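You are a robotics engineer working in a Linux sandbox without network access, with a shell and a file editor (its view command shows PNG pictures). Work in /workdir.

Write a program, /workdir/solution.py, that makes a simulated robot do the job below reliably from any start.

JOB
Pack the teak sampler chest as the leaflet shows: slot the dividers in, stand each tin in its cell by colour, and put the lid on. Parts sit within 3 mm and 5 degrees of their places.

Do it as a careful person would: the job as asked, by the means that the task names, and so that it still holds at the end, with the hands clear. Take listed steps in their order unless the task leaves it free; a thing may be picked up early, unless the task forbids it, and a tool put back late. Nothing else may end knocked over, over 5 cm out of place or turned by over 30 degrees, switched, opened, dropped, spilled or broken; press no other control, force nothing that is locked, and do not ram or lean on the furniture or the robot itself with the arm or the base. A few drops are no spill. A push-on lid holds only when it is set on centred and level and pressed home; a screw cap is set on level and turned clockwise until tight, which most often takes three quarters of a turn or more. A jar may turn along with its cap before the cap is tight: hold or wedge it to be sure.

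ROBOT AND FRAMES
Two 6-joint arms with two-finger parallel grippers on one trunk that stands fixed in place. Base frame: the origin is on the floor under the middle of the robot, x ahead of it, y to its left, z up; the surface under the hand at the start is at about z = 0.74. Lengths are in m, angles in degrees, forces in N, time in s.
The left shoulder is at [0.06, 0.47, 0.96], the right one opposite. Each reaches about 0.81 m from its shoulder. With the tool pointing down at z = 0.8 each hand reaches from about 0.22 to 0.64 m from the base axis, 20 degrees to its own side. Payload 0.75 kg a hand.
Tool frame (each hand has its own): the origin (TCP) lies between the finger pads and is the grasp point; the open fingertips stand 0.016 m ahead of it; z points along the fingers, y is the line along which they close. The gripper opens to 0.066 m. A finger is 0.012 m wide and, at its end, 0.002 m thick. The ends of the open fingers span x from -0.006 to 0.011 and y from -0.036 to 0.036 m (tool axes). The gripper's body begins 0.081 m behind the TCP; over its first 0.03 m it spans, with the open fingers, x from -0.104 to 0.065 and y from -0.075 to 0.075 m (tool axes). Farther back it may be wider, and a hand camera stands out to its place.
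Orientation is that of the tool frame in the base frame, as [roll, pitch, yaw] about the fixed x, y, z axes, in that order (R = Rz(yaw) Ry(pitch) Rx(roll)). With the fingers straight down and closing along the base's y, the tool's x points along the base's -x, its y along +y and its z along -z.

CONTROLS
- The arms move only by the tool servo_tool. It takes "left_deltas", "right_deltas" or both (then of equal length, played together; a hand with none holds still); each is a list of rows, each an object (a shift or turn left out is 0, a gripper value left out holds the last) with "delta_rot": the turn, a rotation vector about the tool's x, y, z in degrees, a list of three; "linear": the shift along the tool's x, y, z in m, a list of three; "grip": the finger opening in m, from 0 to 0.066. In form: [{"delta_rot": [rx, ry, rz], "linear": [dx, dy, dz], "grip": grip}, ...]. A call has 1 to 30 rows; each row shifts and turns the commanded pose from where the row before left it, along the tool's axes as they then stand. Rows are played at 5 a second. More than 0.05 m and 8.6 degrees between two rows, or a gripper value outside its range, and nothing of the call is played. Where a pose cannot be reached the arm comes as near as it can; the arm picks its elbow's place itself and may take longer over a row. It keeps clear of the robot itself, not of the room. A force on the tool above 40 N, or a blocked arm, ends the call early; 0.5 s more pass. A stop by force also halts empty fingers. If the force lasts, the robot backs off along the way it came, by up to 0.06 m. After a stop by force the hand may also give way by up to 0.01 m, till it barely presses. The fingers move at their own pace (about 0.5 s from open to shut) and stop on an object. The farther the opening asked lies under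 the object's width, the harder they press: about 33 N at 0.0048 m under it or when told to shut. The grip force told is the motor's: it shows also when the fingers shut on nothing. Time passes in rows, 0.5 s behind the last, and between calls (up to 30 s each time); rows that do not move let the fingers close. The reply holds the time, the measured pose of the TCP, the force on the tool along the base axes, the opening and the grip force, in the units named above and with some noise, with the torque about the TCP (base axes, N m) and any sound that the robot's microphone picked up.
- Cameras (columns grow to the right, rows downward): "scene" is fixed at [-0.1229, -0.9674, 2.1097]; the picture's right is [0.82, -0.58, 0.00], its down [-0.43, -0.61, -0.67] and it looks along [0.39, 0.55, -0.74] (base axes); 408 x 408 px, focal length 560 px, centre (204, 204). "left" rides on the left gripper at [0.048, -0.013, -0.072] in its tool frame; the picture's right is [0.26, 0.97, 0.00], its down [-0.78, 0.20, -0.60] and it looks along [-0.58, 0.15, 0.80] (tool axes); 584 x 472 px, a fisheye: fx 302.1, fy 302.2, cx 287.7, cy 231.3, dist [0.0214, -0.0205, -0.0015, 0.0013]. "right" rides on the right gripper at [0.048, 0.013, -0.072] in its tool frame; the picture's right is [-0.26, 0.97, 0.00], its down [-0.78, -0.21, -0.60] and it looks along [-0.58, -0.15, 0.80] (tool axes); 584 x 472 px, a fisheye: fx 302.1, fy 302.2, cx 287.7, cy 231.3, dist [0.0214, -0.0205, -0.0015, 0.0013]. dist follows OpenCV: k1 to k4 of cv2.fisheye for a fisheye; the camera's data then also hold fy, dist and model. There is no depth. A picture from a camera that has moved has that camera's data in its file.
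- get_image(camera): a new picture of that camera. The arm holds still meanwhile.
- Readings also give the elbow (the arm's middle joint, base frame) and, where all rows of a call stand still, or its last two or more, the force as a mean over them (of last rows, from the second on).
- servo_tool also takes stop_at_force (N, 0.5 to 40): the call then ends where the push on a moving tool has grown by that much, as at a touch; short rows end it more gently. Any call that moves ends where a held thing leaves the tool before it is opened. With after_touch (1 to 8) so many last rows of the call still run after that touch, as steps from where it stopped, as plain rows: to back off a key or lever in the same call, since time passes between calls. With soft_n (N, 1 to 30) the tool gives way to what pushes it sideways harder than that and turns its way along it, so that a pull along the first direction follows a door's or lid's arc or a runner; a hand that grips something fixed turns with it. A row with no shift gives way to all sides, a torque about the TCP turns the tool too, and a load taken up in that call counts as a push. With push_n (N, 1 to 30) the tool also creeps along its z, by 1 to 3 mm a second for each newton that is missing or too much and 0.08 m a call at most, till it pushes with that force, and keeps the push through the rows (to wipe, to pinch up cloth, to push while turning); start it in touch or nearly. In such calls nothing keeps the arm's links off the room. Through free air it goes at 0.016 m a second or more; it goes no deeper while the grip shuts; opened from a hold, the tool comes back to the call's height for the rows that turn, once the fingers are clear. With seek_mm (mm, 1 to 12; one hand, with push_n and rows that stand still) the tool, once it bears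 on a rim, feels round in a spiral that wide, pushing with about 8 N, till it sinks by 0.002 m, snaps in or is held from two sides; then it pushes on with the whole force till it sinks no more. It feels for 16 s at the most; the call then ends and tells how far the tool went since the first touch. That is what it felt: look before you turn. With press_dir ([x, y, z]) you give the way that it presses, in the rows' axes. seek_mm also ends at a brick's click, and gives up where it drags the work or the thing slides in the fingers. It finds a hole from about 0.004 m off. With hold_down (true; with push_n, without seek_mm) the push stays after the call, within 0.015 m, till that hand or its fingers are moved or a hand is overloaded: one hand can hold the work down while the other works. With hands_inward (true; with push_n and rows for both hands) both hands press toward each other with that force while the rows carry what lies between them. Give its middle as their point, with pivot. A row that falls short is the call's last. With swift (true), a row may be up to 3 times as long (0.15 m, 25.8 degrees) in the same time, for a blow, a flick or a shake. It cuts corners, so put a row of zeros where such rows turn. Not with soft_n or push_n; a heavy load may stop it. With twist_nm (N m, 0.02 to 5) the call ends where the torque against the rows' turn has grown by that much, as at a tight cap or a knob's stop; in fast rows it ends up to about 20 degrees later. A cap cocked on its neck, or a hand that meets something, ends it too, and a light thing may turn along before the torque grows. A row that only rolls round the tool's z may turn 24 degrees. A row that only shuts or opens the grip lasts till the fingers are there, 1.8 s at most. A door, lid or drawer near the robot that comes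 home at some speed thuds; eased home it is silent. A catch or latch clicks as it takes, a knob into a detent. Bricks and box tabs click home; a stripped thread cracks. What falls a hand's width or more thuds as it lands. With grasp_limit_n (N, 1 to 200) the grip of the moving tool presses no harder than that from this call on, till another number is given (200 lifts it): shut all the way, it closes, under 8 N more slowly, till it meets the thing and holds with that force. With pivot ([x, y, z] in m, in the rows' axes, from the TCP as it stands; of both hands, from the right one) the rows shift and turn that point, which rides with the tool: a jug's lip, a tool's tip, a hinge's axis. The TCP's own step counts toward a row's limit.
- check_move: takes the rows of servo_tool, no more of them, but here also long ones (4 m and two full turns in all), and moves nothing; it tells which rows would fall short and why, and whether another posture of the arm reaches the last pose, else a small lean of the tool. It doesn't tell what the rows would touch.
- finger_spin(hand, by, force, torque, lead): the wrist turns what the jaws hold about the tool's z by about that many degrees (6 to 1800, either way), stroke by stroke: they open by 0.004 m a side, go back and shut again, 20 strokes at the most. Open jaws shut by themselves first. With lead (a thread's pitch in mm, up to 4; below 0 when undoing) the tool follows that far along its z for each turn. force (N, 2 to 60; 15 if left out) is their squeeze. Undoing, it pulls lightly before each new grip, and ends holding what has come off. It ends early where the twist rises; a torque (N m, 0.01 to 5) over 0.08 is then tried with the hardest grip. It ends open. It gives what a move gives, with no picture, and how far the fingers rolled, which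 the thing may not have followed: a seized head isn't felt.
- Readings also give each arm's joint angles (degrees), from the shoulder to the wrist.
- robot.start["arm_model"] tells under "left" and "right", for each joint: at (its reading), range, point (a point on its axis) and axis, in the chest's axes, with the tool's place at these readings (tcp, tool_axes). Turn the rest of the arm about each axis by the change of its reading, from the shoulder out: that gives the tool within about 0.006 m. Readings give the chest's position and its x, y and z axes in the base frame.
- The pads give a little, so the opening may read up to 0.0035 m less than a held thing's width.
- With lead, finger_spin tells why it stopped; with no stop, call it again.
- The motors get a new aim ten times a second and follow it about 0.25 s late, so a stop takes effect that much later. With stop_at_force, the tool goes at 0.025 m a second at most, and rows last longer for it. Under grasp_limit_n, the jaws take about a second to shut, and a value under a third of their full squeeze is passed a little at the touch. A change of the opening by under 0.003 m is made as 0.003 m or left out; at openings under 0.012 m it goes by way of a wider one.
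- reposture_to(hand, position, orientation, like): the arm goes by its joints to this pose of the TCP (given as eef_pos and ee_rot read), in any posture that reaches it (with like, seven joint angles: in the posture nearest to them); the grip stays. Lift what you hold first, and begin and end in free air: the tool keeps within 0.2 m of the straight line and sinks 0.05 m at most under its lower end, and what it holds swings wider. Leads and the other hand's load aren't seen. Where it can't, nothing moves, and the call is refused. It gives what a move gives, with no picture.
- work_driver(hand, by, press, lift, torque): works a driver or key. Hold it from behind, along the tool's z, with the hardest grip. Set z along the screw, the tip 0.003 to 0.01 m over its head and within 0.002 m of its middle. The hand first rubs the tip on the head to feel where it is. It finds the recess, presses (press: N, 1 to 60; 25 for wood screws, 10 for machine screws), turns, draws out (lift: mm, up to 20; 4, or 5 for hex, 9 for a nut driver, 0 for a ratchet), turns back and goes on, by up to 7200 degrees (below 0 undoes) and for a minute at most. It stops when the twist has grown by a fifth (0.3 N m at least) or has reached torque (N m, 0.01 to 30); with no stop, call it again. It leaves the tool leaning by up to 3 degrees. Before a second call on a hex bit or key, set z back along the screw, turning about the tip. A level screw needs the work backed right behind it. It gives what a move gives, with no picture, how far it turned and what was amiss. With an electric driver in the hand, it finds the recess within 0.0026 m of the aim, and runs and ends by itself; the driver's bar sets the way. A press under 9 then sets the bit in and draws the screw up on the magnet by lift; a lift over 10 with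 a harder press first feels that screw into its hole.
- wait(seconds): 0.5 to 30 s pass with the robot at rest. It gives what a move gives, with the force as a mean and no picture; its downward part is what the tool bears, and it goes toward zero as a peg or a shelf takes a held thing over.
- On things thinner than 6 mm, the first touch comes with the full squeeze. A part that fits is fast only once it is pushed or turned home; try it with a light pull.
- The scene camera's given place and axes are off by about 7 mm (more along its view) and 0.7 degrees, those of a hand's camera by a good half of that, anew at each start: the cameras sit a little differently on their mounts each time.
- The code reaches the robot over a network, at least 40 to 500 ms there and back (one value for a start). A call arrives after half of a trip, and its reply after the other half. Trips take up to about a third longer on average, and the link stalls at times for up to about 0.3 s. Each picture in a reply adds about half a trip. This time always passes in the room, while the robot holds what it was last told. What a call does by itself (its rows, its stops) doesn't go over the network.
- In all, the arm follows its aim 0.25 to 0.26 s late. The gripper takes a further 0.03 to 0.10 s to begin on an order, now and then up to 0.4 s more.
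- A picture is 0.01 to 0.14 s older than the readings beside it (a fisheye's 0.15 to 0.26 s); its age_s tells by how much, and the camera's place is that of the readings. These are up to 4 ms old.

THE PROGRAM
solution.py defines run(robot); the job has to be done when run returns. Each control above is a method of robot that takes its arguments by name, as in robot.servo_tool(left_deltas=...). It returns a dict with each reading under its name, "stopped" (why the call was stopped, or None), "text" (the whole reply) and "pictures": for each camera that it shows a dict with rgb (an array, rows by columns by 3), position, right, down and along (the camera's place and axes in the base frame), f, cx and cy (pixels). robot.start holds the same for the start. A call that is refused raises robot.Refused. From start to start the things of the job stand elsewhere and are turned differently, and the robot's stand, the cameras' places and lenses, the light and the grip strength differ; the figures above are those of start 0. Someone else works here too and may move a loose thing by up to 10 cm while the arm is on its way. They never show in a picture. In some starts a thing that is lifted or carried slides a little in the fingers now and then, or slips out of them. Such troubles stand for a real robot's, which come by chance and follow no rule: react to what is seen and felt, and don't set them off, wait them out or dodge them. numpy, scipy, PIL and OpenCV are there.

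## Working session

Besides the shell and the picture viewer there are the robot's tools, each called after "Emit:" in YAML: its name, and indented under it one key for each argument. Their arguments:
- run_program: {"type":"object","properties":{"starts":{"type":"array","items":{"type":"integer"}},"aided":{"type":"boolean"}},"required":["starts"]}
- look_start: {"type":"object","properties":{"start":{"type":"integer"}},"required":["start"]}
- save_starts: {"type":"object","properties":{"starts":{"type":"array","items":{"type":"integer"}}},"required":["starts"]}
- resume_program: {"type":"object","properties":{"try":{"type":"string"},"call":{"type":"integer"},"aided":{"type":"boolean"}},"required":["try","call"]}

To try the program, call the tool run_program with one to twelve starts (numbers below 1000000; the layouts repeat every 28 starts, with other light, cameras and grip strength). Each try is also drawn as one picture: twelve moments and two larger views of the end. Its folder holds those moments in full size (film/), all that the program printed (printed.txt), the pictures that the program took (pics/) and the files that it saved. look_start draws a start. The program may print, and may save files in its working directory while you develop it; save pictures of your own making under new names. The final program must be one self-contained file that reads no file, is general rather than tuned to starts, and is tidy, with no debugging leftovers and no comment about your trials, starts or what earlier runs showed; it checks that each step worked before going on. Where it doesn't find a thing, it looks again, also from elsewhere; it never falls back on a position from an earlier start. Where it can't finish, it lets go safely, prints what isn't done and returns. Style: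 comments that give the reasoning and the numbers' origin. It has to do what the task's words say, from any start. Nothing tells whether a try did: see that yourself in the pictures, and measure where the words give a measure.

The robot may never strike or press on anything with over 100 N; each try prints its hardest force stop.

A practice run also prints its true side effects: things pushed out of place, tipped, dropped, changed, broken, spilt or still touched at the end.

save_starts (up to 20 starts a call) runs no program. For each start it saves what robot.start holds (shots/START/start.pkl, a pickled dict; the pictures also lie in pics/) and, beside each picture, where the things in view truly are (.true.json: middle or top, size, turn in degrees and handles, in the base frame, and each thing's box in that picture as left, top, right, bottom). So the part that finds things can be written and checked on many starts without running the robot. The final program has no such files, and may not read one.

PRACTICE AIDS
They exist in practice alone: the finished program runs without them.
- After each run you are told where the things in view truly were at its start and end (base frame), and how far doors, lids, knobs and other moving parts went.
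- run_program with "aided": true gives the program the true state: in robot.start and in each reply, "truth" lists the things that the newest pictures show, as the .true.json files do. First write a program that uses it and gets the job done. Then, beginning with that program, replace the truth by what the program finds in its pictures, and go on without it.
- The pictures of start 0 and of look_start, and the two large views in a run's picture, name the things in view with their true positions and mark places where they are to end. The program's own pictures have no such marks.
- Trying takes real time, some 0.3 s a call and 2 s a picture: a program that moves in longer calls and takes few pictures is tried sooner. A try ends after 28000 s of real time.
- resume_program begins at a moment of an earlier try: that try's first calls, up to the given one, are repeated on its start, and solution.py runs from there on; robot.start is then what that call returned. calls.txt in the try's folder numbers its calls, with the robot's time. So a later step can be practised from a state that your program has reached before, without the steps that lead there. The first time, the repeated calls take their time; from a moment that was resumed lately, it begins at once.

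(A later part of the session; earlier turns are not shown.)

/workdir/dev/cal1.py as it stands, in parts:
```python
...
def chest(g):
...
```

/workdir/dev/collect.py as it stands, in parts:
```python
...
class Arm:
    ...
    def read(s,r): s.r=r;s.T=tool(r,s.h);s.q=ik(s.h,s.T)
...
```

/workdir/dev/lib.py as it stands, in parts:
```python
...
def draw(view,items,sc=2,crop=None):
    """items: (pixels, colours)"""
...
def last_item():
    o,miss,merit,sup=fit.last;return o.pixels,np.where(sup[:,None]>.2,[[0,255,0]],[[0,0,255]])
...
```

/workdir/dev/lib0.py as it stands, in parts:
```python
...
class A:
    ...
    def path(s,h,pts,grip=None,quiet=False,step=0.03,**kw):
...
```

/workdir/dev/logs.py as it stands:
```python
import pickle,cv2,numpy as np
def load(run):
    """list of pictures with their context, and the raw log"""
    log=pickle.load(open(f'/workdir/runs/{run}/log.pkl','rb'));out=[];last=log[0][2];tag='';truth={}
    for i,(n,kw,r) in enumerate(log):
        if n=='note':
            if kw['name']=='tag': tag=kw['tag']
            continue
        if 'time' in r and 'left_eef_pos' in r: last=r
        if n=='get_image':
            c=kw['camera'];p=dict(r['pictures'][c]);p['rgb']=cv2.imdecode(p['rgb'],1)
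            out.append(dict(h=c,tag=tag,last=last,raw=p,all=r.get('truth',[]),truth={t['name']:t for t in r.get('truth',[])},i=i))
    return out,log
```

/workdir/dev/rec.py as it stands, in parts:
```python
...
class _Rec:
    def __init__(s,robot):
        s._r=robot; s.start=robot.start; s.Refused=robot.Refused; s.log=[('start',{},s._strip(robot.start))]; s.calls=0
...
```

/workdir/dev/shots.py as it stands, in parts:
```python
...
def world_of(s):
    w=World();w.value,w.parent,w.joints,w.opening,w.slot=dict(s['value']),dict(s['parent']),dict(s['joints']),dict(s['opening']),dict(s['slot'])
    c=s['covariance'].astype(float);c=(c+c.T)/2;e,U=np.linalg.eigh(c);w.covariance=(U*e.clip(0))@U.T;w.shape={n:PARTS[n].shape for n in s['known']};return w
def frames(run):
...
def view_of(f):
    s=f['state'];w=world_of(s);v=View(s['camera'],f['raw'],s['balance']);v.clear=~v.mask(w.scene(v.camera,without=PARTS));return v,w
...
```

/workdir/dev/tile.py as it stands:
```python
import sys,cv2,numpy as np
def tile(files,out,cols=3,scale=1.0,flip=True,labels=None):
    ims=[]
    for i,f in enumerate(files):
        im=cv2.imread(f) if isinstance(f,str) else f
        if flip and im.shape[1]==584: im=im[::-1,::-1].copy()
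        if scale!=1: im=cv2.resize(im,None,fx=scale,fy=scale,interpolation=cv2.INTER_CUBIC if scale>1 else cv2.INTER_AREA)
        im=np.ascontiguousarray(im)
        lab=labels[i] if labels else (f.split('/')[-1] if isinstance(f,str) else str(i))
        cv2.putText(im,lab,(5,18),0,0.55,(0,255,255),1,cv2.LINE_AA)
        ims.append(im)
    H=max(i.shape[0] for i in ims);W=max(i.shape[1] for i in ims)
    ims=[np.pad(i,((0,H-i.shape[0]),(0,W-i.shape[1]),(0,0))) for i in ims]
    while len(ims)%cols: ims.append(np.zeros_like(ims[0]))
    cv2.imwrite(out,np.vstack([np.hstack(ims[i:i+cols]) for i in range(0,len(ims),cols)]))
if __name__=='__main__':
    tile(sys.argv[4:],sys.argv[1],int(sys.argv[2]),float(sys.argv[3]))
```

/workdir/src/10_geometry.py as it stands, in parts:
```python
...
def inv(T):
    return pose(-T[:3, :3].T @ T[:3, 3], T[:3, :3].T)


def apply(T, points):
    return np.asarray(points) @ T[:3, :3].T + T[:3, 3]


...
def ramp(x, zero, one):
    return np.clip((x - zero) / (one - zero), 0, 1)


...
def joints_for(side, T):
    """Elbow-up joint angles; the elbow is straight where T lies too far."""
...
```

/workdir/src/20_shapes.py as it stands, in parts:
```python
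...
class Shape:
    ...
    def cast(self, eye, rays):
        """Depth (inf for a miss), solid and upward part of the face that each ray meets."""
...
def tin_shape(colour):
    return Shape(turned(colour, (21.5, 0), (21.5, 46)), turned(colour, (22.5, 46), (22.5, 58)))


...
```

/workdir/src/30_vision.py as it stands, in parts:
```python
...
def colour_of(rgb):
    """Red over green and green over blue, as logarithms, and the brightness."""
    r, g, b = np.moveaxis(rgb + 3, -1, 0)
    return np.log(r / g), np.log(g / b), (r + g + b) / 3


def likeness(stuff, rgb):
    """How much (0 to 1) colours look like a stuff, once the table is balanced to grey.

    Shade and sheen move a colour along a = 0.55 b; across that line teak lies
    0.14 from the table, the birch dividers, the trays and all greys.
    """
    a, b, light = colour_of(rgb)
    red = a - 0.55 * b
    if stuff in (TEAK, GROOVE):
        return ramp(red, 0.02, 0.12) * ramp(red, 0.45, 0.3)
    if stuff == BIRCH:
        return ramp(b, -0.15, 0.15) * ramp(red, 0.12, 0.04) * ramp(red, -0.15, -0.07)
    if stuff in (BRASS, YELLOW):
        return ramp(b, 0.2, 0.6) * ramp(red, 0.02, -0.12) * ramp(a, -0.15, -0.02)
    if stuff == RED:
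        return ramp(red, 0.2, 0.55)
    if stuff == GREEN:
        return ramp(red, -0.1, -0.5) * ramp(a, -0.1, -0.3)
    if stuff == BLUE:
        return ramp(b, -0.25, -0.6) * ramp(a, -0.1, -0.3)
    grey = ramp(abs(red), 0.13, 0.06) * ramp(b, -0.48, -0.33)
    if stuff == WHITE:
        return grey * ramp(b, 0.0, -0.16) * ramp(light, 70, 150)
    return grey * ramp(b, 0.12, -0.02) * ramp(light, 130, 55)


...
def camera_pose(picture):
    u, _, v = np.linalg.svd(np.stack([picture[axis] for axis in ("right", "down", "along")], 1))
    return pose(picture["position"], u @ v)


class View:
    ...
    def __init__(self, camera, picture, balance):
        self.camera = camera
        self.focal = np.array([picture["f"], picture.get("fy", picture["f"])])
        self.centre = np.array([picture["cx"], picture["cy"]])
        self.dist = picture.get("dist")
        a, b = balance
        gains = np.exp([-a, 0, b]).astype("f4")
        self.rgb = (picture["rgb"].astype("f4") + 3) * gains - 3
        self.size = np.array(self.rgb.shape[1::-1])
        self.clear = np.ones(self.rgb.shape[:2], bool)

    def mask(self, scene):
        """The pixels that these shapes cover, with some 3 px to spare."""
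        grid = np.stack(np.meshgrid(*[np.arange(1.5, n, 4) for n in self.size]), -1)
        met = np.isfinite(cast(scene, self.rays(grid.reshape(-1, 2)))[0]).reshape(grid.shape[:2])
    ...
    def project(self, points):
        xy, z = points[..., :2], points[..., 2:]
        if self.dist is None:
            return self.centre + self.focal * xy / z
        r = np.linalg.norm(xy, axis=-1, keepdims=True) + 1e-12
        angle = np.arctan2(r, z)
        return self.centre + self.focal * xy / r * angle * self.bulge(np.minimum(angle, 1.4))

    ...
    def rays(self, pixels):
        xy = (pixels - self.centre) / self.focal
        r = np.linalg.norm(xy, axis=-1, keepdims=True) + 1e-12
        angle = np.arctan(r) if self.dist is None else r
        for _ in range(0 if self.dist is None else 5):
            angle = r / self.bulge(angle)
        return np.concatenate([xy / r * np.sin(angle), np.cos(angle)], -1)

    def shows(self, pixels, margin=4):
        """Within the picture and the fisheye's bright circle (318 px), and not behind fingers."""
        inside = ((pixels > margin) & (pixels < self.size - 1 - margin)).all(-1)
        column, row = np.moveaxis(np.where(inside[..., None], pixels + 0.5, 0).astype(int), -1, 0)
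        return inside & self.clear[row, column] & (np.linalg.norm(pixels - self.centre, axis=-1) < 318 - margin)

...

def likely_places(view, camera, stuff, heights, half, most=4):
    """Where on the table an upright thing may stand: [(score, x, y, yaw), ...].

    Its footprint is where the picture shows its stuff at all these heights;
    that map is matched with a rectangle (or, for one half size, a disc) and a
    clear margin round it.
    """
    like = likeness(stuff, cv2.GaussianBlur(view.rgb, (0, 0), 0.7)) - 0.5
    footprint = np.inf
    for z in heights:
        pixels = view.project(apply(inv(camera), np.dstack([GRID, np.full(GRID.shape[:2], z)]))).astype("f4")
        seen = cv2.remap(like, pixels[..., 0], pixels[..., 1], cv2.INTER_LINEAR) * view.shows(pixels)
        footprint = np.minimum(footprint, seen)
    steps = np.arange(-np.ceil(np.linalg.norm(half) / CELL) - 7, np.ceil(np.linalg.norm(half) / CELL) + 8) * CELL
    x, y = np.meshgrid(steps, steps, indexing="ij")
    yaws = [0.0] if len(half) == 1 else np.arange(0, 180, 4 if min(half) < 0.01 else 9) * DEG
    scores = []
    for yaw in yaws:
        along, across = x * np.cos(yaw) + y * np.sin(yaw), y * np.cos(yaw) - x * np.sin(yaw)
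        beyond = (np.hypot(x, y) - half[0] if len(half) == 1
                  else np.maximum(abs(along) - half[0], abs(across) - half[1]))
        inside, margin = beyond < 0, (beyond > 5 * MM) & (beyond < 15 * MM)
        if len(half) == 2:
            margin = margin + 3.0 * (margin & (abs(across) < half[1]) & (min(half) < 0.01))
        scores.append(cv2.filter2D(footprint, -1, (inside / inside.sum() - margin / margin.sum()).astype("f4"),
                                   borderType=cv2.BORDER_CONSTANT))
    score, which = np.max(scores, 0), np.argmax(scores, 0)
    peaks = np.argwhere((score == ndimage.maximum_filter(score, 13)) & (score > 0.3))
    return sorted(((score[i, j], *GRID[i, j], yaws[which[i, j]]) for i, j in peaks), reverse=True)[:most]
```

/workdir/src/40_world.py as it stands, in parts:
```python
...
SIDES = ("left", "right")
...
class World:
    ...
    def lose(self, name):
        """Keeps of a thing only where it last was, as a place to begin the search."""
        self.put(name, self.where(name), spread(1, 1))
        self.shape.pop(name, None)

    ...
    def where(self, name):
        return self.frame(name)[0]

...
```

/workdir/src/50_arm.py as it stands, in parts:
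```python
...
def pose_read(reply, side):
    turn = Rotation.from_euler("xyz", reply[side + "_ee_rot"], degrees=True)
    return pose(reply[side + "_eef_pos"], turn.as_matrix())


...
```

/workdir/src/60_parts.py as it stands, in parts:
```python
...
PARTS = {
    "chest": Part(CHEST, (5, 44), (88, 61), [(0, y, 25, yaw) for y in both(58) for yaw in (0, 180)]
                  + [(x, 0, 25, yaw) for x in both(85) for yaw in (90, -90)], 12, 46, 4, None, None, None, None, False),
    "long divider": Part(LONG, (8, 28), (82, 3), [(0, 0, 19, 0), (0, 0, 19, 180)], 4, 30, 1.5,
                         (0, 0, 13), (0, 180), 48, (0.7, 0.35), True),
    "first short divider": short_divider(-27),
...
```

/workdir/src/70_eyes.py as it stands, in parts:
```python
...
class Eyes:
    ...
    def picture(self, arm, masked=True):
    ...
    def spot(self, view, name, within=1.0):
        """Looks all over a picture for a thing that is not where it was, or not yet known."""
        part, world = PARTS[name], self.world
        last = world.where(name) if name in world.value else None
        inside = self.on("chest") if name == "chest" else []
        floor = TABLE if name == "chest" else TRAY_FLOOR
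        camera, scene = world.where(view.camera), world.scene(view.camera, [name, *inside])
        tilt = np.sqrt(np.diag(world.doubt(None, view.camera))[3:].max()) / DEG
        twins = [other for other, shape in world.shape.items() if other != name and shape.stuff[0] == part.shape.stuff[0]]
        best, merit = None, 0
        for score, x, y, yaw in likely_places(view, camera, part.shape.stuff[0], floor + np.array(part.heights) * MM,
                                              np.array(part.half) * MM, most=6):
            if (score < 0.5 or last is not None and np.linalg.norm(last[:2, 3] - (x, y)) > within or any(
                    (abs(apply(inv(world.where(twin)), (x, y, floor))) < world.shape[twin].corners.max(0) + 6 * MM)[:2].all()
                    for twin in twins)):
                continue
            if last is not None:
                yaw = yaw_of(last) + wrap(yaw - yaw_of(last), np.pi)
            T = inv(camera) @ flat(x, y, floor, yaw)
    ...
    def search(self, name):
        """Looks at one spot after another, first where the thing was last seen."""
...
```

View /workdir/out/t.png

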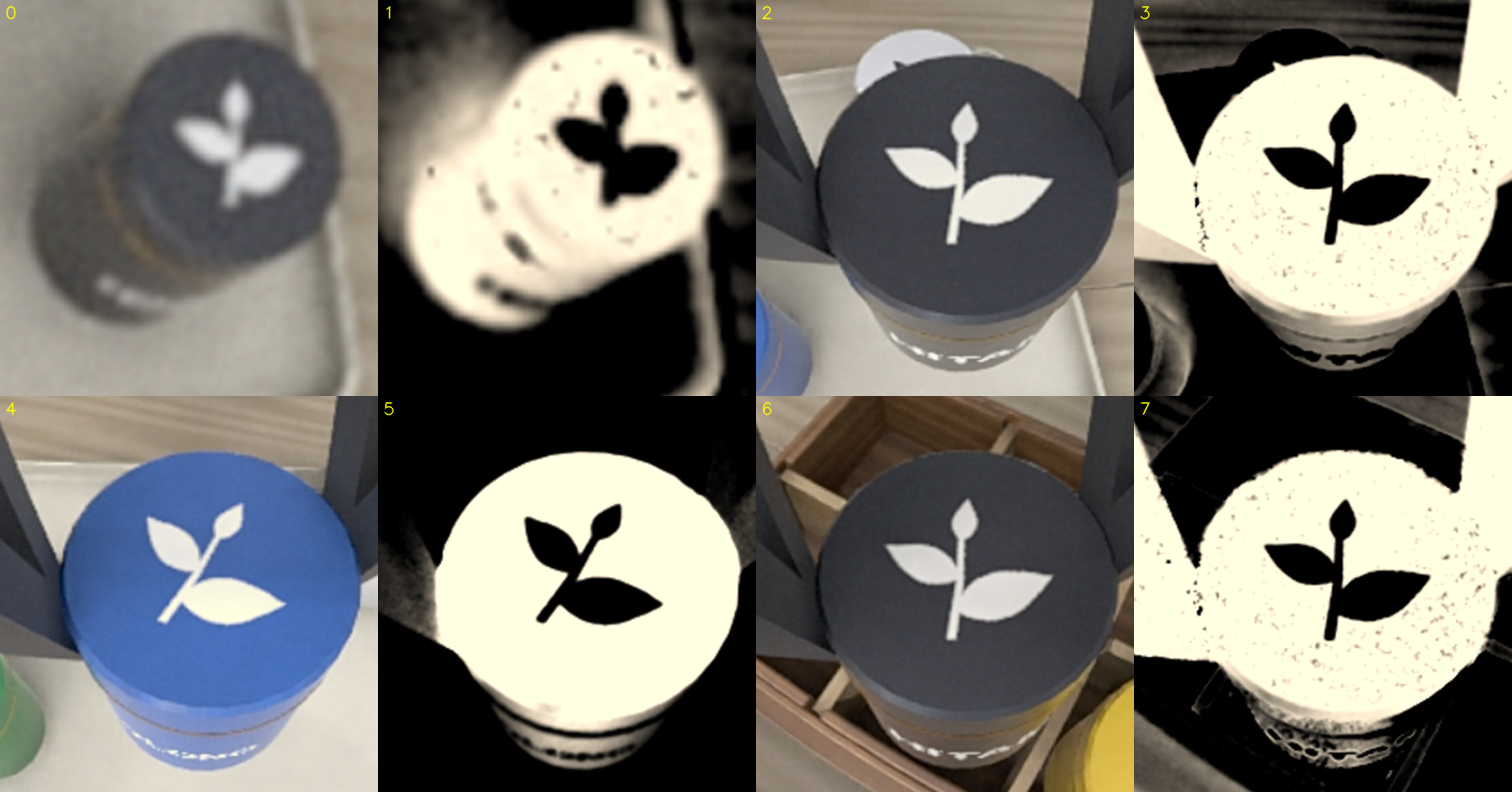

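```bash
cd /workdir && cp -r src /workdir/out/src_012 && python3 - <<'E'
import re
def sub(f,a,b,n=1):
    s=open(f).read();assert s.count(a)>=1,(f,a);s=s.replace(a,b) if n==0 else s.replace(a,b,n);open(f,'w').write(s)
V='/workdir/src/30_vision.py'
sub(V,'''        self.rgb = (picture["rgb"].astype("f4") + 3) * gains - 3
''','''        self.rgb = (picture["rgb"].astype("f4") + 3) * gains - 3
        # The exposure changes from picture to picture; the table is brought to 140.
        a, b, light = colour_of(cv2.blur(self.rgb, (3, 3))[::4, ::4])
        table = (abs(a) < 0.05) & (abs(b) < 0.07) & (light > 50)
        if table.mean() > 0.05:
            self.rgb *= 140 / np.median(light[table])
''')
sub(V,'return grey * ramp(b, 0.12, -0.02) * ramp(light, 130, 55)','return grey * ramp(b, 0.12, -0.02) * ramp(light, 120, 55)')
sub(V,'''def likely_places(view, camera, stuff, heights, half, most=4):''','''def likely_places(view, camera, stuffs, heights, half, most=4):''')
sub(V,'''    like = likeness(stuff, cv2.GaussianBlur(view.rgb, (0, 0), 0.7)) - 0.5
''','''    like = np.max([likeness(stuff, cv2.GaussianBlur(view.rgb, (0, 0), 0.7)) for stuff in stuffs], 0) - 0.5
''')
sub(V,'''        footprint = np.minimum(footprint, seen)
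''','''        # Closing fills in the leaf on a tin, the knob on the lid and the dividers in the chest.
        footprint = np.minimum(footprint, cv2.morphologyEx(seen, cv2.MORPH_CLOSE, np.ones((5, 5))))
''')
E='/workdir/src/70_eyes.py'
sub(E,'likely_places(view, camera, part.shape.stuff[0], floor','likely_places(view, camera, {PARTS[n].shape.stuff[0] for n in (name, *inside)} - {BIRCH} or {BIRCH}, floor')
E
cat > dev/spots.py <<'E'
# spots.py RUNGLOB names : offline test of the finder on logged search pictures
import sys;sys.path.insert(0,'/workdir/dev')
import lib
from shots import *
from multiprocessing import Pool
NAME={'chest':'teak chest','lid':'teak lid','long divider':'long divider','yellow tin':'ginger tin','black tin':'smoked tin','red tin':'rosella tin','blue tin':'oolong tin','white tin':'jasmine tin','green tin':'pandan tin'}
names=[n for n in NAME if re.search(sys.argv[2],n)] if (re:=__import__('re')) else 0
def one(run):
    F=frames(run);out=[];log=pickle.load(open(f'/workdir/runs/{run}/log.pkl','rb'))
    for c,f in F.items():
        if 'state' not in f: continue
        s=f['state'];h=f['h']
        if s['where'][h][2,3]<.87 or any(p in SIDES for n,p in s['parent'].items() if n in PARTS): continue
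        v=None
        for n in names:
            t=f['truth'].get(NAME[n])
            if not t or s['parent'].get(n)=='chest' : continue
            if v is None: v,w=view_of(f)
            p=apply(inv(w.where(v.camera)),t['centre']);px=v.project(p)
            if np.linalg.norm(p)>.45 or np.linalg.norm(px-v.centre)>230 or not v.shows(px+np.array([[0,0],[25,0],[-25,0],[0,25],[0,-25]])).all(): continue
            e=Eyes.__new__(Eyes);e.world=world_of(s);notes=[]
            lib.NOTE=lambda k,**kw: notes.append((k,kw))
            if n in e.world.shape: e.world.lose(n)
            ok=e.spot(v,n)
            err=np.linalg.norm(e.world.where(n)[:2,3]-t['centre'][:2])*1000 if ok else -1
            near=[(round(float(kw['at'][0]),2),kw['sighting'] and round(float(kw['sighting'].share),2)) for k,kw in notes if k=='spot' and np.linalg.norm(np.array(kw['at'][1:3])-t['centre'][:2])<.03]
            far=max([(round(float(kw['sighting'].share),2),round(float(kw['at'][0]),2)) for k,kw in notes if k=='spot' and kw['sighting'] and np.linalg.norm(np.array(kw['at'][1:3])-t['centre'][:2])>=.03],default=None)
            out.append((n,run,c,ok,round(err),near,far))
    return out
if __name__=='__main__':
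    R=sum(Pool(2).map(one,[d.split('/')[-1] for d in sorted(glob.glob(f'/workdir/runs/{sys.argv[1]}'))]),[])
    for n in names:
        r=[x for x in R if x[0]==n]
        if not r: continue
        g=np.array([x[5][0] for x in r if x[3] and x[4]<25 and x[5]],float)
        print(n,len(r),'ok',len(g),'score',np.percentile(g[:,0],[0,10,50]),'share',np.percentile(g[:,1],[0,10,50]),'worst false',sorted([x[6] for x in r if x[6]])[-2:])
        for x in [x for x in r if not x[3] or x[4]>=25][:8]: print('    ',x[1:])
E
time python3 dev/spots.py '012_*' '.'
```

```text
chest 44 ok 41 score [0.56 0.61 0.7 ] share [0.63 0.7  0.77] worst false [(0.59, 0.71), (0.61, 0.72)]
     ('012_start5', 225, True, 491, [(0.59, 0.69)], (0.49, 0.88))
     ('012_start9', 11, False, -1, [], None)
     ('012_start9', 185, True, 448, [(0.66, 0.74)], (0.53, 0.89))
lid 11 ok 10 score [0.63 0.66 0.71] share [0.64 0.78 0.85] worst false []
     ('012_start9', 277, False, -1, [(0.8, 0.82)], None)
long divider 3 ok 3 score [0.55 0.58 0.68] share [0.67 0.7  0.81] worst false []
yellow tin 12 ok 11 score [0.76 0.76 0.84] share [0.72 0.73 0.76] worst false [(0.21, 0.62), (0.22, 0.63)]
     ('012_start5', 8, True, 30, [(0.66, 0.94)], (0.19, 0.55))
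black tin 13 ok 8 score [0.67 0.7  0.87] share [0.57 0.7  0.82] worst false [(0.2, 0.69), (0.21, 0.68)]
     ('012_start2', 226, False, -1, [(0.98, 0.46)], None)
     ('012_start5', 24, False, -1, [(0.57, 0.25)], (0.16, 0.65))
     ('012_start5', 114, False, -1, [(0.56, 0.28)], (0.21, 0.68))
     ('012_start5', 157, False, -1, [(0.57, 0.34)], (0.2, 0.69))
     ('012_start5', 188, False, -1, [(0.59, 0.28)], (0.19, 0.67))
red tin 21 ok 21 score [0.72 0.72 0.83] share [0.7  0.72 0.92] worst false [(0.11, 0.66), (0.12, 0.64)]
blue tin 19 ok 19 score [0.57 0.6  0.79] share [0.5  0.64 0.83] worst false [(0.69, 0.61), (0.75, 0.58)]
white tin 16 ok 16 score [0.61 0.64 0.67] share [0.63 0.64 0.69] worst false [(0.17, 0.51), (0.22, 0.61)]
green tin 39 ok 39 score [0.62 0.64 0.79] share [0.64 0.77 0.88] worst false [(0.19, 0.71), (0.25, 0.62)]
real	0m17.300s
user	0m32.200s
sys	0m0.666s
```

```bash
cd /workdir && cat > dev/spotshow.py <<'E'
import sys;sys.path.insert(0,'/workdir/dev')
import lib
from shots import *
ims=[];labs=[];cache={}
for run,c,n in eval(sys.argv[1]):
    if run not in cache: cache[run]=frames(run)
    f=cache[run][c];v,w=view_of(f);e=Eyes.__new__(Eyes);e.world=w;notes=[]
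    lib.NOTE=lambda k,**kw: notes.append((kw,last_item())) if k=='spot' and kw['sighting'] else None
    if n in w.shape: w.lose(n)
    e.spot(v,n)
    for kw,item in sorted(notes,key=lambda x:-x[0]['sighting'].share)[:int(sys.argv[2])]:
        p=item[0].mean(0);sc=4 if np.ptp(item[0],axis=0).max()<75 else 2
        ims.append(draw(v,[item],sc,(p,320,320)));labs.append(f"{run[-2:]} {c} {n[:5]} {kw['at'][0]:.2f} {kw['sighting'].share:.2f}")
tile(ims,'/workdir/out/t.png',5,1,flip=False,labels=labs)
E
sed -i "s/        for x in \[x for x in r if not x\[3\] or x\[4\]>=25\]\[:8\]/        for x in [x for x in r if not x[3] or x[4]>=25 or x[6] and x[6][0]>.4 and n!='chest'][:8]/" dev/spots.py; python3 dev/spots.py '012_*' 'blue' ; python3 dev/spotshow.py "[('012_start2',226,'black tin'),('012_start5',24,'black tin'),('012_start5',114,'black tin'),('012_start5',188,'black tin'),('012_start0',185,'black tin'),('012_start0',150,'black tin'),('012_start0',150,'white tin'),('012_start9',277,'lid'),('012_start0',195,'blue tin'),('012_start0',199,'black tin')]" 1
```

```text
blue tin 19 ok 19 score [0.57 0.6  0.79] share [0.5  0.64 0.83] worst false [(0.69, 0.61), (0.75, 0.58)]
     ('012_start2', 24, True, 20, [(0.57, 0.84)], (0.75, 0.58))
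     ('012_start2', 86, True, 7, [(0.58, 0.85)], (0.69, 0.61))
```

View /workdir/out/t.png

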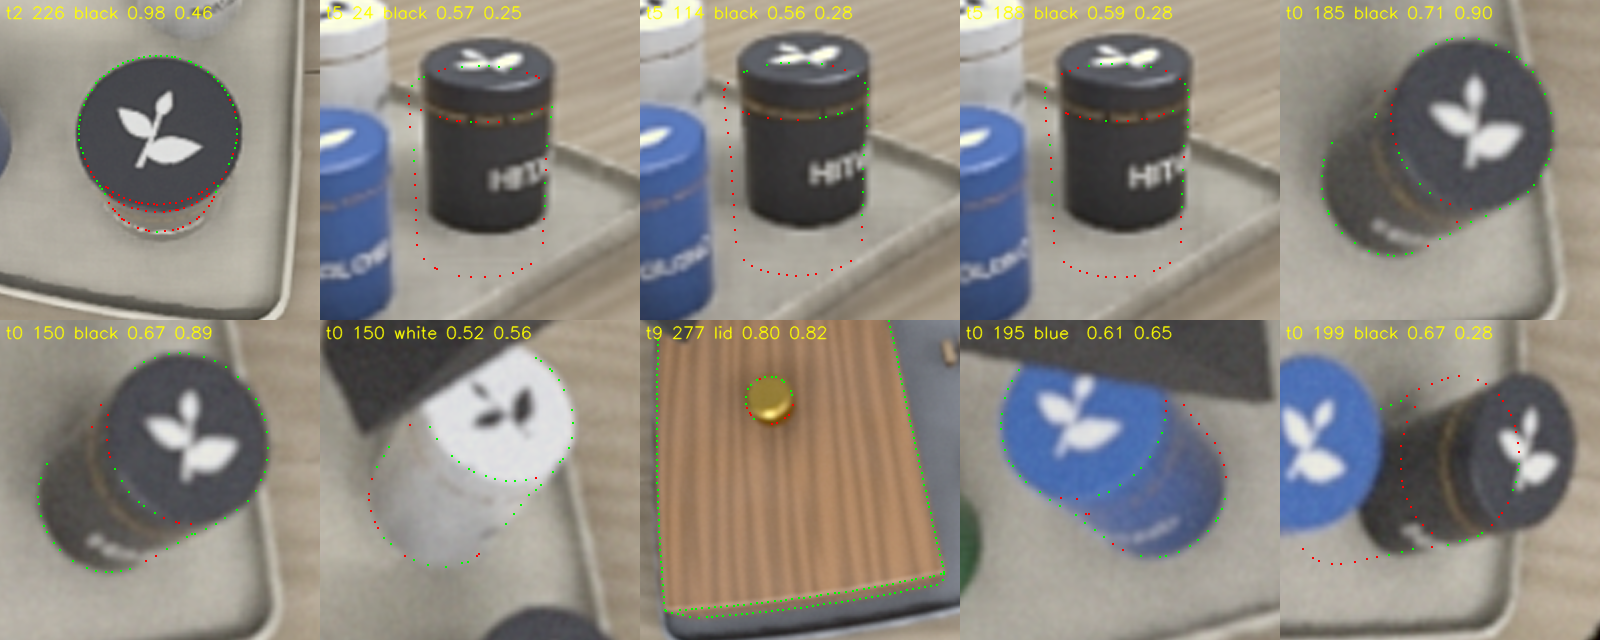

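```bash
cd /workdir && cat > dev/sub.py <<'E'
import glob
def sub(key,a,b,n=1):
    f=glob.glob(f'/workdir/src/{key}*')[0];s=open(f).read();assert s.count(a)>=1,(f,a)
    assert n==0 or s.count(a)==1,('many',a)
    open(f,'w').write(s.replace(a,b))
E
cd dev && python3 - <<'E'
from sub import sub
sub('20','''        """Depth (inf for a miss), solid and upward part of the face that each ray meets."""''','''        """Depth (inf for a miss), solid and normal of the face that each ray meets."""''')
sub('20','return enter.min(0), solid, self.planes[plane, 2]','return enter.min(0), solid, self.planes[plane, :3]')
sub('30','''    """Depth, thing, solid, stuff and upwardness of what rays meet in [(shape, pose), ...]."""''','''    """Depth, thing, solid, stuff and normal of what rays meet in [(shape, pose), ...]."""''')
sub('30','    upward = np.zeros(len(rays))\n','    normal = np.zeros_like(rays)\n')
sub('30','t, which, up = shape.cast','t, which, face = shape.cast')
sub('30','depth[at], thing[at], solid[at], upward[at] = t[won], number, which[won], up[won]','depth[at], thing[at], solid[at], normal[at] = t[won], number, which[won], face[won] @ T[:3, :3].T')
sub('30','return depth, thing, solid, stuff, upward','return depth, thing, solid, stuff, normal')
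sub('30','''        met = cast([(shape, T), *others], view.rays(sides.reshape(-1, 2)))
        met = [m.reshape(4, -1) for m in met]
''','''        *met, faces = cast([(shape, T), *others], view.rays(sides.reshape(-1, 2)))
        met = [m.reshape(4, -1) for m in (*met, faces @ view.up, faces @ T[:3, 2])]
''')
sub('30','depth, thing, solid, stuff, upward, own = [','depth, thing, solid, stuff, upward, axial, own = [')
sub('30','''            keep = open_to_view & clean & (stuff[2] != ROBOT) & (meets_other | overhangs | crease)
''','''            keep = open_to_view & clean & (stuff[2] != ROBOT) & (meets_other | overhangs | crease)
        # Seen from within 26 degrees of its axis, a tin's side is a mirror.
        self.glossy = shape.stuff[0] >= YELLOW
        if self.glossy:
            keep &= (abs(axial[1]) > 0.5) | (abs(points @ T[:3, 2]) < 0.9 * distance)
''')
sub('30','''        self.lighter = np.select([(self.inner == GROOVE) | (self.inner == ROBOT), crease[keep]], [-1, 1], 0)''','''        self.lighter = np.select([np.isin(self.inner, (GROOVE, ROBOT)), crease[keep]], [-1, not self.glossy], 0)''')
sub('30','''                merit[rows] *= 0.6 * np.minimum(inside, outside)''','''                merit[rows] *= 0.6 * (inside if self.glossy else np.minimum(inside, outside))''')
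sub('30','''    def __init__(self, camera, picture, balance):
        self.camera = camera
''','''    def __init__(self, camera, picture, balance):
        self.camera, self.up = camera, camera_pose(picture)[2, :3]
''')
sub('60','tin_shape(colour), (44, 57), (21,)','tin_shape(colour), (12, 57), (21,)')
E
cd ..; python3 dev/spots.py '012_*' 'tin|lid'; for h in 22 30; do sed -i "s/tin_shape(colour), ([0-9]*, 57)/tin_shape(colour), ($h, 57)/" src/60*; python3 dev/spots.py '012_*' 'black|white|blue'; done;  sed -i "s/tin_shape(colour), ([0-9]*, 57)/tin_shape(colour), (12, 57)/" src/60*
```

```text
lid 11 ok 10 score [0.63 0.66 0.71] share [0.64 0.78 0.85] worst false []
     ('012_start9', 277, False, -1, [(0.8, 0.82)], None)
yellow tin 12 ok 11 score [0.72 0.75 0.94] share [0.72 0.74 0.89] worst false []
     ('012_start5', 8, True, 30, [(0.78, 0.93)], None)
black tin 13 ok 13 score [0.64 0.65 0.82] share [0.81 0.84 0.86] worst false []
red tin 21 ok 21 score [0.54 0.77 0.95] share [0.84 0.88 0.95] worst false []
blue tin 19 ok 19 score [0.61 0.64 0.8 ] share [0.8  0.82 0.96] worst false []
white tin 16 ok 16 score [0.59 0.61 0.66] share [0.63 0.66 0.86] worst false []
green tin 39 ok 39 score [0.55 0.74 0.89] share [0.83 0.86 0.94] worst false [(0.27, 0.52)]
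black tin 13 ok 9 score [0.79 0.82 0.85] share [0.82 0.84 0.99] worst false []
     ('012_start5', 24, False, -1, [(0.73, 0.29)], None)
     ('012_start5', 114, False, -1, [(0.72, 0.27)], None)
     ('012_start5', 157, False, -1, [(0.73, 0.28)], None)
     ('012_start5', 188, False, -1, [(0.76, 0.29)], None)
blue tin 19 ok 19 score [0.54 0.57 0.81] share [0.83 0.84 0.96] worst false [(0.31, 0.57), (0.32, 0.61)]
white tin 16 ok 16 score [0.6  0.61 0.67] share [0.62 0.67 0.85] worst false []
black tin 13 ok 9 score [0.74 0.77 0.86] share [0.81 0.83 0.99] worst false [(0.27, 0.7), (0.28, 0.69)]
     ('012_start5', 24, False, -1, [], (0.28, 0.69))
     ('012_start5', 114, False, -1, [], (0.24, 0.69))
     ('012_start5', 157, False, -1, [], (0.27, 0.7))
     ('012_start5', 188, False, -1, [], (0.21, 0.72))
blue tin 19 ok 19 score [0.67 0.69 0.77] share [0.82 0.84 0.97] worst false [(0.33, 0.5), (0.35, 0.53)]
white tin 16 ok 16 score [0.61 0.61 0.66] share [0.63 0.67 0.87] worst false [(0.21, 0.51), (0.24, 0.55)]
```

```bash
cd /workdir && python3 - <<'E'
import pickle
s=pickle.load(open('/workdir/shots/3/start.pkl','rb'))
m=s['arm_model']['left'];print(m.keys())
for j in m['joints'] if 'joints' in m else []: print(j)
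print(s['left_joint angles'],s['left_eef_pos'],s['left_ee_rot'])
E
python3 dev/story.py 012_start9 lw 0 40; sed "s/kw\['sighting'\].share/kw['sighting'].least/g" dev/spots.py > dev/spots_l.py; python3 dev/spots_l.py '012_*' 'chest|lid'
```

```text
dict_keys(['at', 'range', 'point', 'axis', 'slides', 'tcp', 'tool_axes'])
[52.2, 18.7, 0.0, 76.1, -0.1, 86.0, 52.1] [0.3352, 0.1158, 1.0] [179.3, -0.4, -180.0]
== 012_start9
6 search chest
8     spotted chest [ 0.517 -0.021  0.74 ] 1.46
8     spotted long divider [0.563 0.202 0.743] 1.34
8     spotted first short divider [0.558 0.24  0.745] 1.60
8     spotted second short divider [0.567 0.161 0.744] 1.47
8     plan right cost 25 gaps [0.133 0.095] lean 8
8 pick chest right
17     wider chest 0.47 0.75 [ 8.9  1.8  7.7  1.3 -1.6  0.2]
19 STOPPED ['right hand out of reach, approached as far as the arm can: row 3 (row 3: joint 2 at its end (1 is at the shoulder); short by 0.009 m and 1.0 degrees)', "right joints allow a turn about the tool's z of: [160.0, -190.0]"]
20 SETBACK the right arm was stopped
20     plan right cost 25 gaps [0.162 0.159] lean 0
20 pick chest right
32   gripped 11.8 miss 3.0 0.6
chest 44 ok 41 score [0.56 0.61 0.7 ] share [0.39 0.43 0.55] worst false [(0.1, 0.71), (0.12, 0.72)]
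     ('012_start5', 225, True, 491, [(0.59, 0.36)], (0.06, 0.88))
     ('012_start9', 11, False, -1, [], None)
     ('012_start9', 185, True, 448, [(0.66, 0.4)], (0.08, 0.89))
lid 11 ok 10 score [0.63 0.66 0.71] share [0.56 0.59 0.68] worst false []
     ('012_start9', 277, False, -1, [(0.8, 0.45)], None)
```

```bash
cd /workdir && python3 - <<'E'
import sys;sys.path.insert(0,'/workdir/dev')
from shots import *
s=pickle.load(open('/workdir/shots/3/start.pkl','rb'))
for h in SIDES:
    m=s['arm_model'][h];print(m['at'],m['range'],m['axis'],m['point']);print(np.degrees(joints_for(h,pose_read(s,h))))
log=pickle.load(open('/workdir/runs/012_start9/log.pkl','rb'));c=-1
for n,kw,r in log:
    if n=='note': continue
    c+=1
    if 9<=c<=21 and 'right_eef_pos' in r: print(c,n,r['right_joint angles'],np.degrees(joints_for('right',pose_read(r,'right'))).round(1),r['right_eef_pos'],r['right_contact_force'],[t['centre'] for t in r['truth'] if t['name']=='teak chest'])
E
python3 dev/shots.py 012_start9 "range(9,33)" 4 0.6
```

```text
[52.21, 18.72, 0.0, 76.14, -0.06, 85.99, 52.15] [[-175.0, 175.0], [-104.0, 70.0], [0.0, 0.0], [2.0, 178.0], [-175.0, 175.0], [-105.0, 126.0], [-175.0, 175.0]] [[0.0, 0.0, -1.0], [0.7902, 0.6128, 0.0], [0.0, 0.0, 0.0], [0.7902, 0.6128, 0.0], [-0.6106, 0.7874, 0.0847], [0.7903, 0.6127, 0.001], [0.0083, -0.0123, 0.9999]] [[0.06, 0.47, -0.048], [0.06, 0.47, 0.0], [0.06, 0.47, 0.0], [0.1536, 0.3494, 0.265], [0.2757, 0.1919, 0.2481], [0.3367, 0.1131, 0.2396], [0.3359, 0.1144, 0.1349]]
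[-52.2   18.57  76.32   0.11  85.91 -52.21]
[41.23, 10.25, 0.0, 86.26, -0.02, 84.21, 41.15] [[-175.0, 175.0], [-104.0, 70.0], [0.0, 0.0], [2.0, 178.0], [-175.0, 175.0], [-105.0, 126.0], [-175.0, 175.0]] [[0.0, 0.0, 1.0], [-0.6591, 0.752, 0.0], [0.0, 0.0, 0.0], [-0.6591, 0.752, 0.0], [0.7472, 0.6549, -0.1134], [-0.6592, 0.752, -0.0003], [-0.0093, -0.0086, -0.9999]] [[0.06, -0.47, -0.0481], [0.06, -0.47, 0.0], [0.06, -0.47, 0.0], [0.1442, -0.3962, 0.2846], [0.2937, -0.2652, 0.2619], [0.3684, -0.1997, 0.2506], [0.3674, -0.2006, 0.1458]]
[41.25 10.18 86.33 -0.05 84.2  41.26]
9 servo_tool [33.9, -13.9, 0.0, 130.0, 0.0, 65.3, 34.0] [ 33.9 -14.  130.1  -0.1  65.3  34.1] [0.268, -0.3304, 0.9341] [3.8, 2.5, -1.2] [[0.524, -0.016, 0.764]]
10 servo_tool [40.3, 63.2, 0.0, 23.9, -2.4, 85.3, 18.4] [40.3 63.1 24.1 -2.4 85.2 18.5] [0.5388, -0.0748, 0.8592] [5.3, 5.0, 2.3] [[0.524, -0.016, 0.764]]
12 servo_tool [38.4, 70.1, 0.0, 20.4, 0.8, 87.0, 15.3] [38.4 69.6 21.4  0.8 86.5 15.4] [0.5367, -0.0882, 0.8034] [1.0, 2.4, 2.5] [[0.524, -0.016, 0.764]]
14 servo_tool [39.0, 70.6, 0.0, 19.5, 0.0, 87.8, 16.9] [39.  70.2 20.1 -0.  87.4 16.9] [0.5341, -0.0858, 0.8033] [-2.3, -2.4, 1.1] [[0.524, -0.016, 0.764]]
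16 servo_tool [38.8, 71.6, 0.0, 16.7, 0.4, 89.6, 16.2] [38.8 71.3 17.3  0.4 89.3 16.3] [0.5348, -0.086, 0.8072] [2.0, 2.2, 2.1] [[0.524, -0.016, 0.764]]
18 servo_tool [38.5, 71.8, 0.0, 16.5, 1.0, 88.6, 15.9] [38.5 71.1 17.7  1.  88.  16. ] [0.5385, -0.0847, 0.8068] [-0.8, 0.3, 0.0] [[0.524, -0.016, 0.764]]
19 servo_tool [38.5, 69.9, 0.0, 25.2, 1.3, 81.5, 15.9] [38.5 69.6 25.8  1.3 81.1 16. ] [0.5371, -0.0852, 0.7806] [-13.5, -10.3, 3.2] [[0.524, -0.016, 0.764]]
20 reposture_to [38.5, 69.6, 0.0, 25.6, 1.3, 81.2, 15.9] [38.5 69.4 25.9  1.3 81.1 16. ] [0.5373, -0.0851, 0.7822] [-8.0, -5.8, -0.3] [[0.524, -0.016, 0.764]]
21 servo_tool [38.4, 70.3, 0.0, 16.2, 1.4, 92.9, 15.5] [38.5 70.  16.8  1.4 92.6 15.5] [0.53, -0.0906, 0.8236] [7.4, 5.8, -3.5] [[0.524, -0.016, 0.764]]
```

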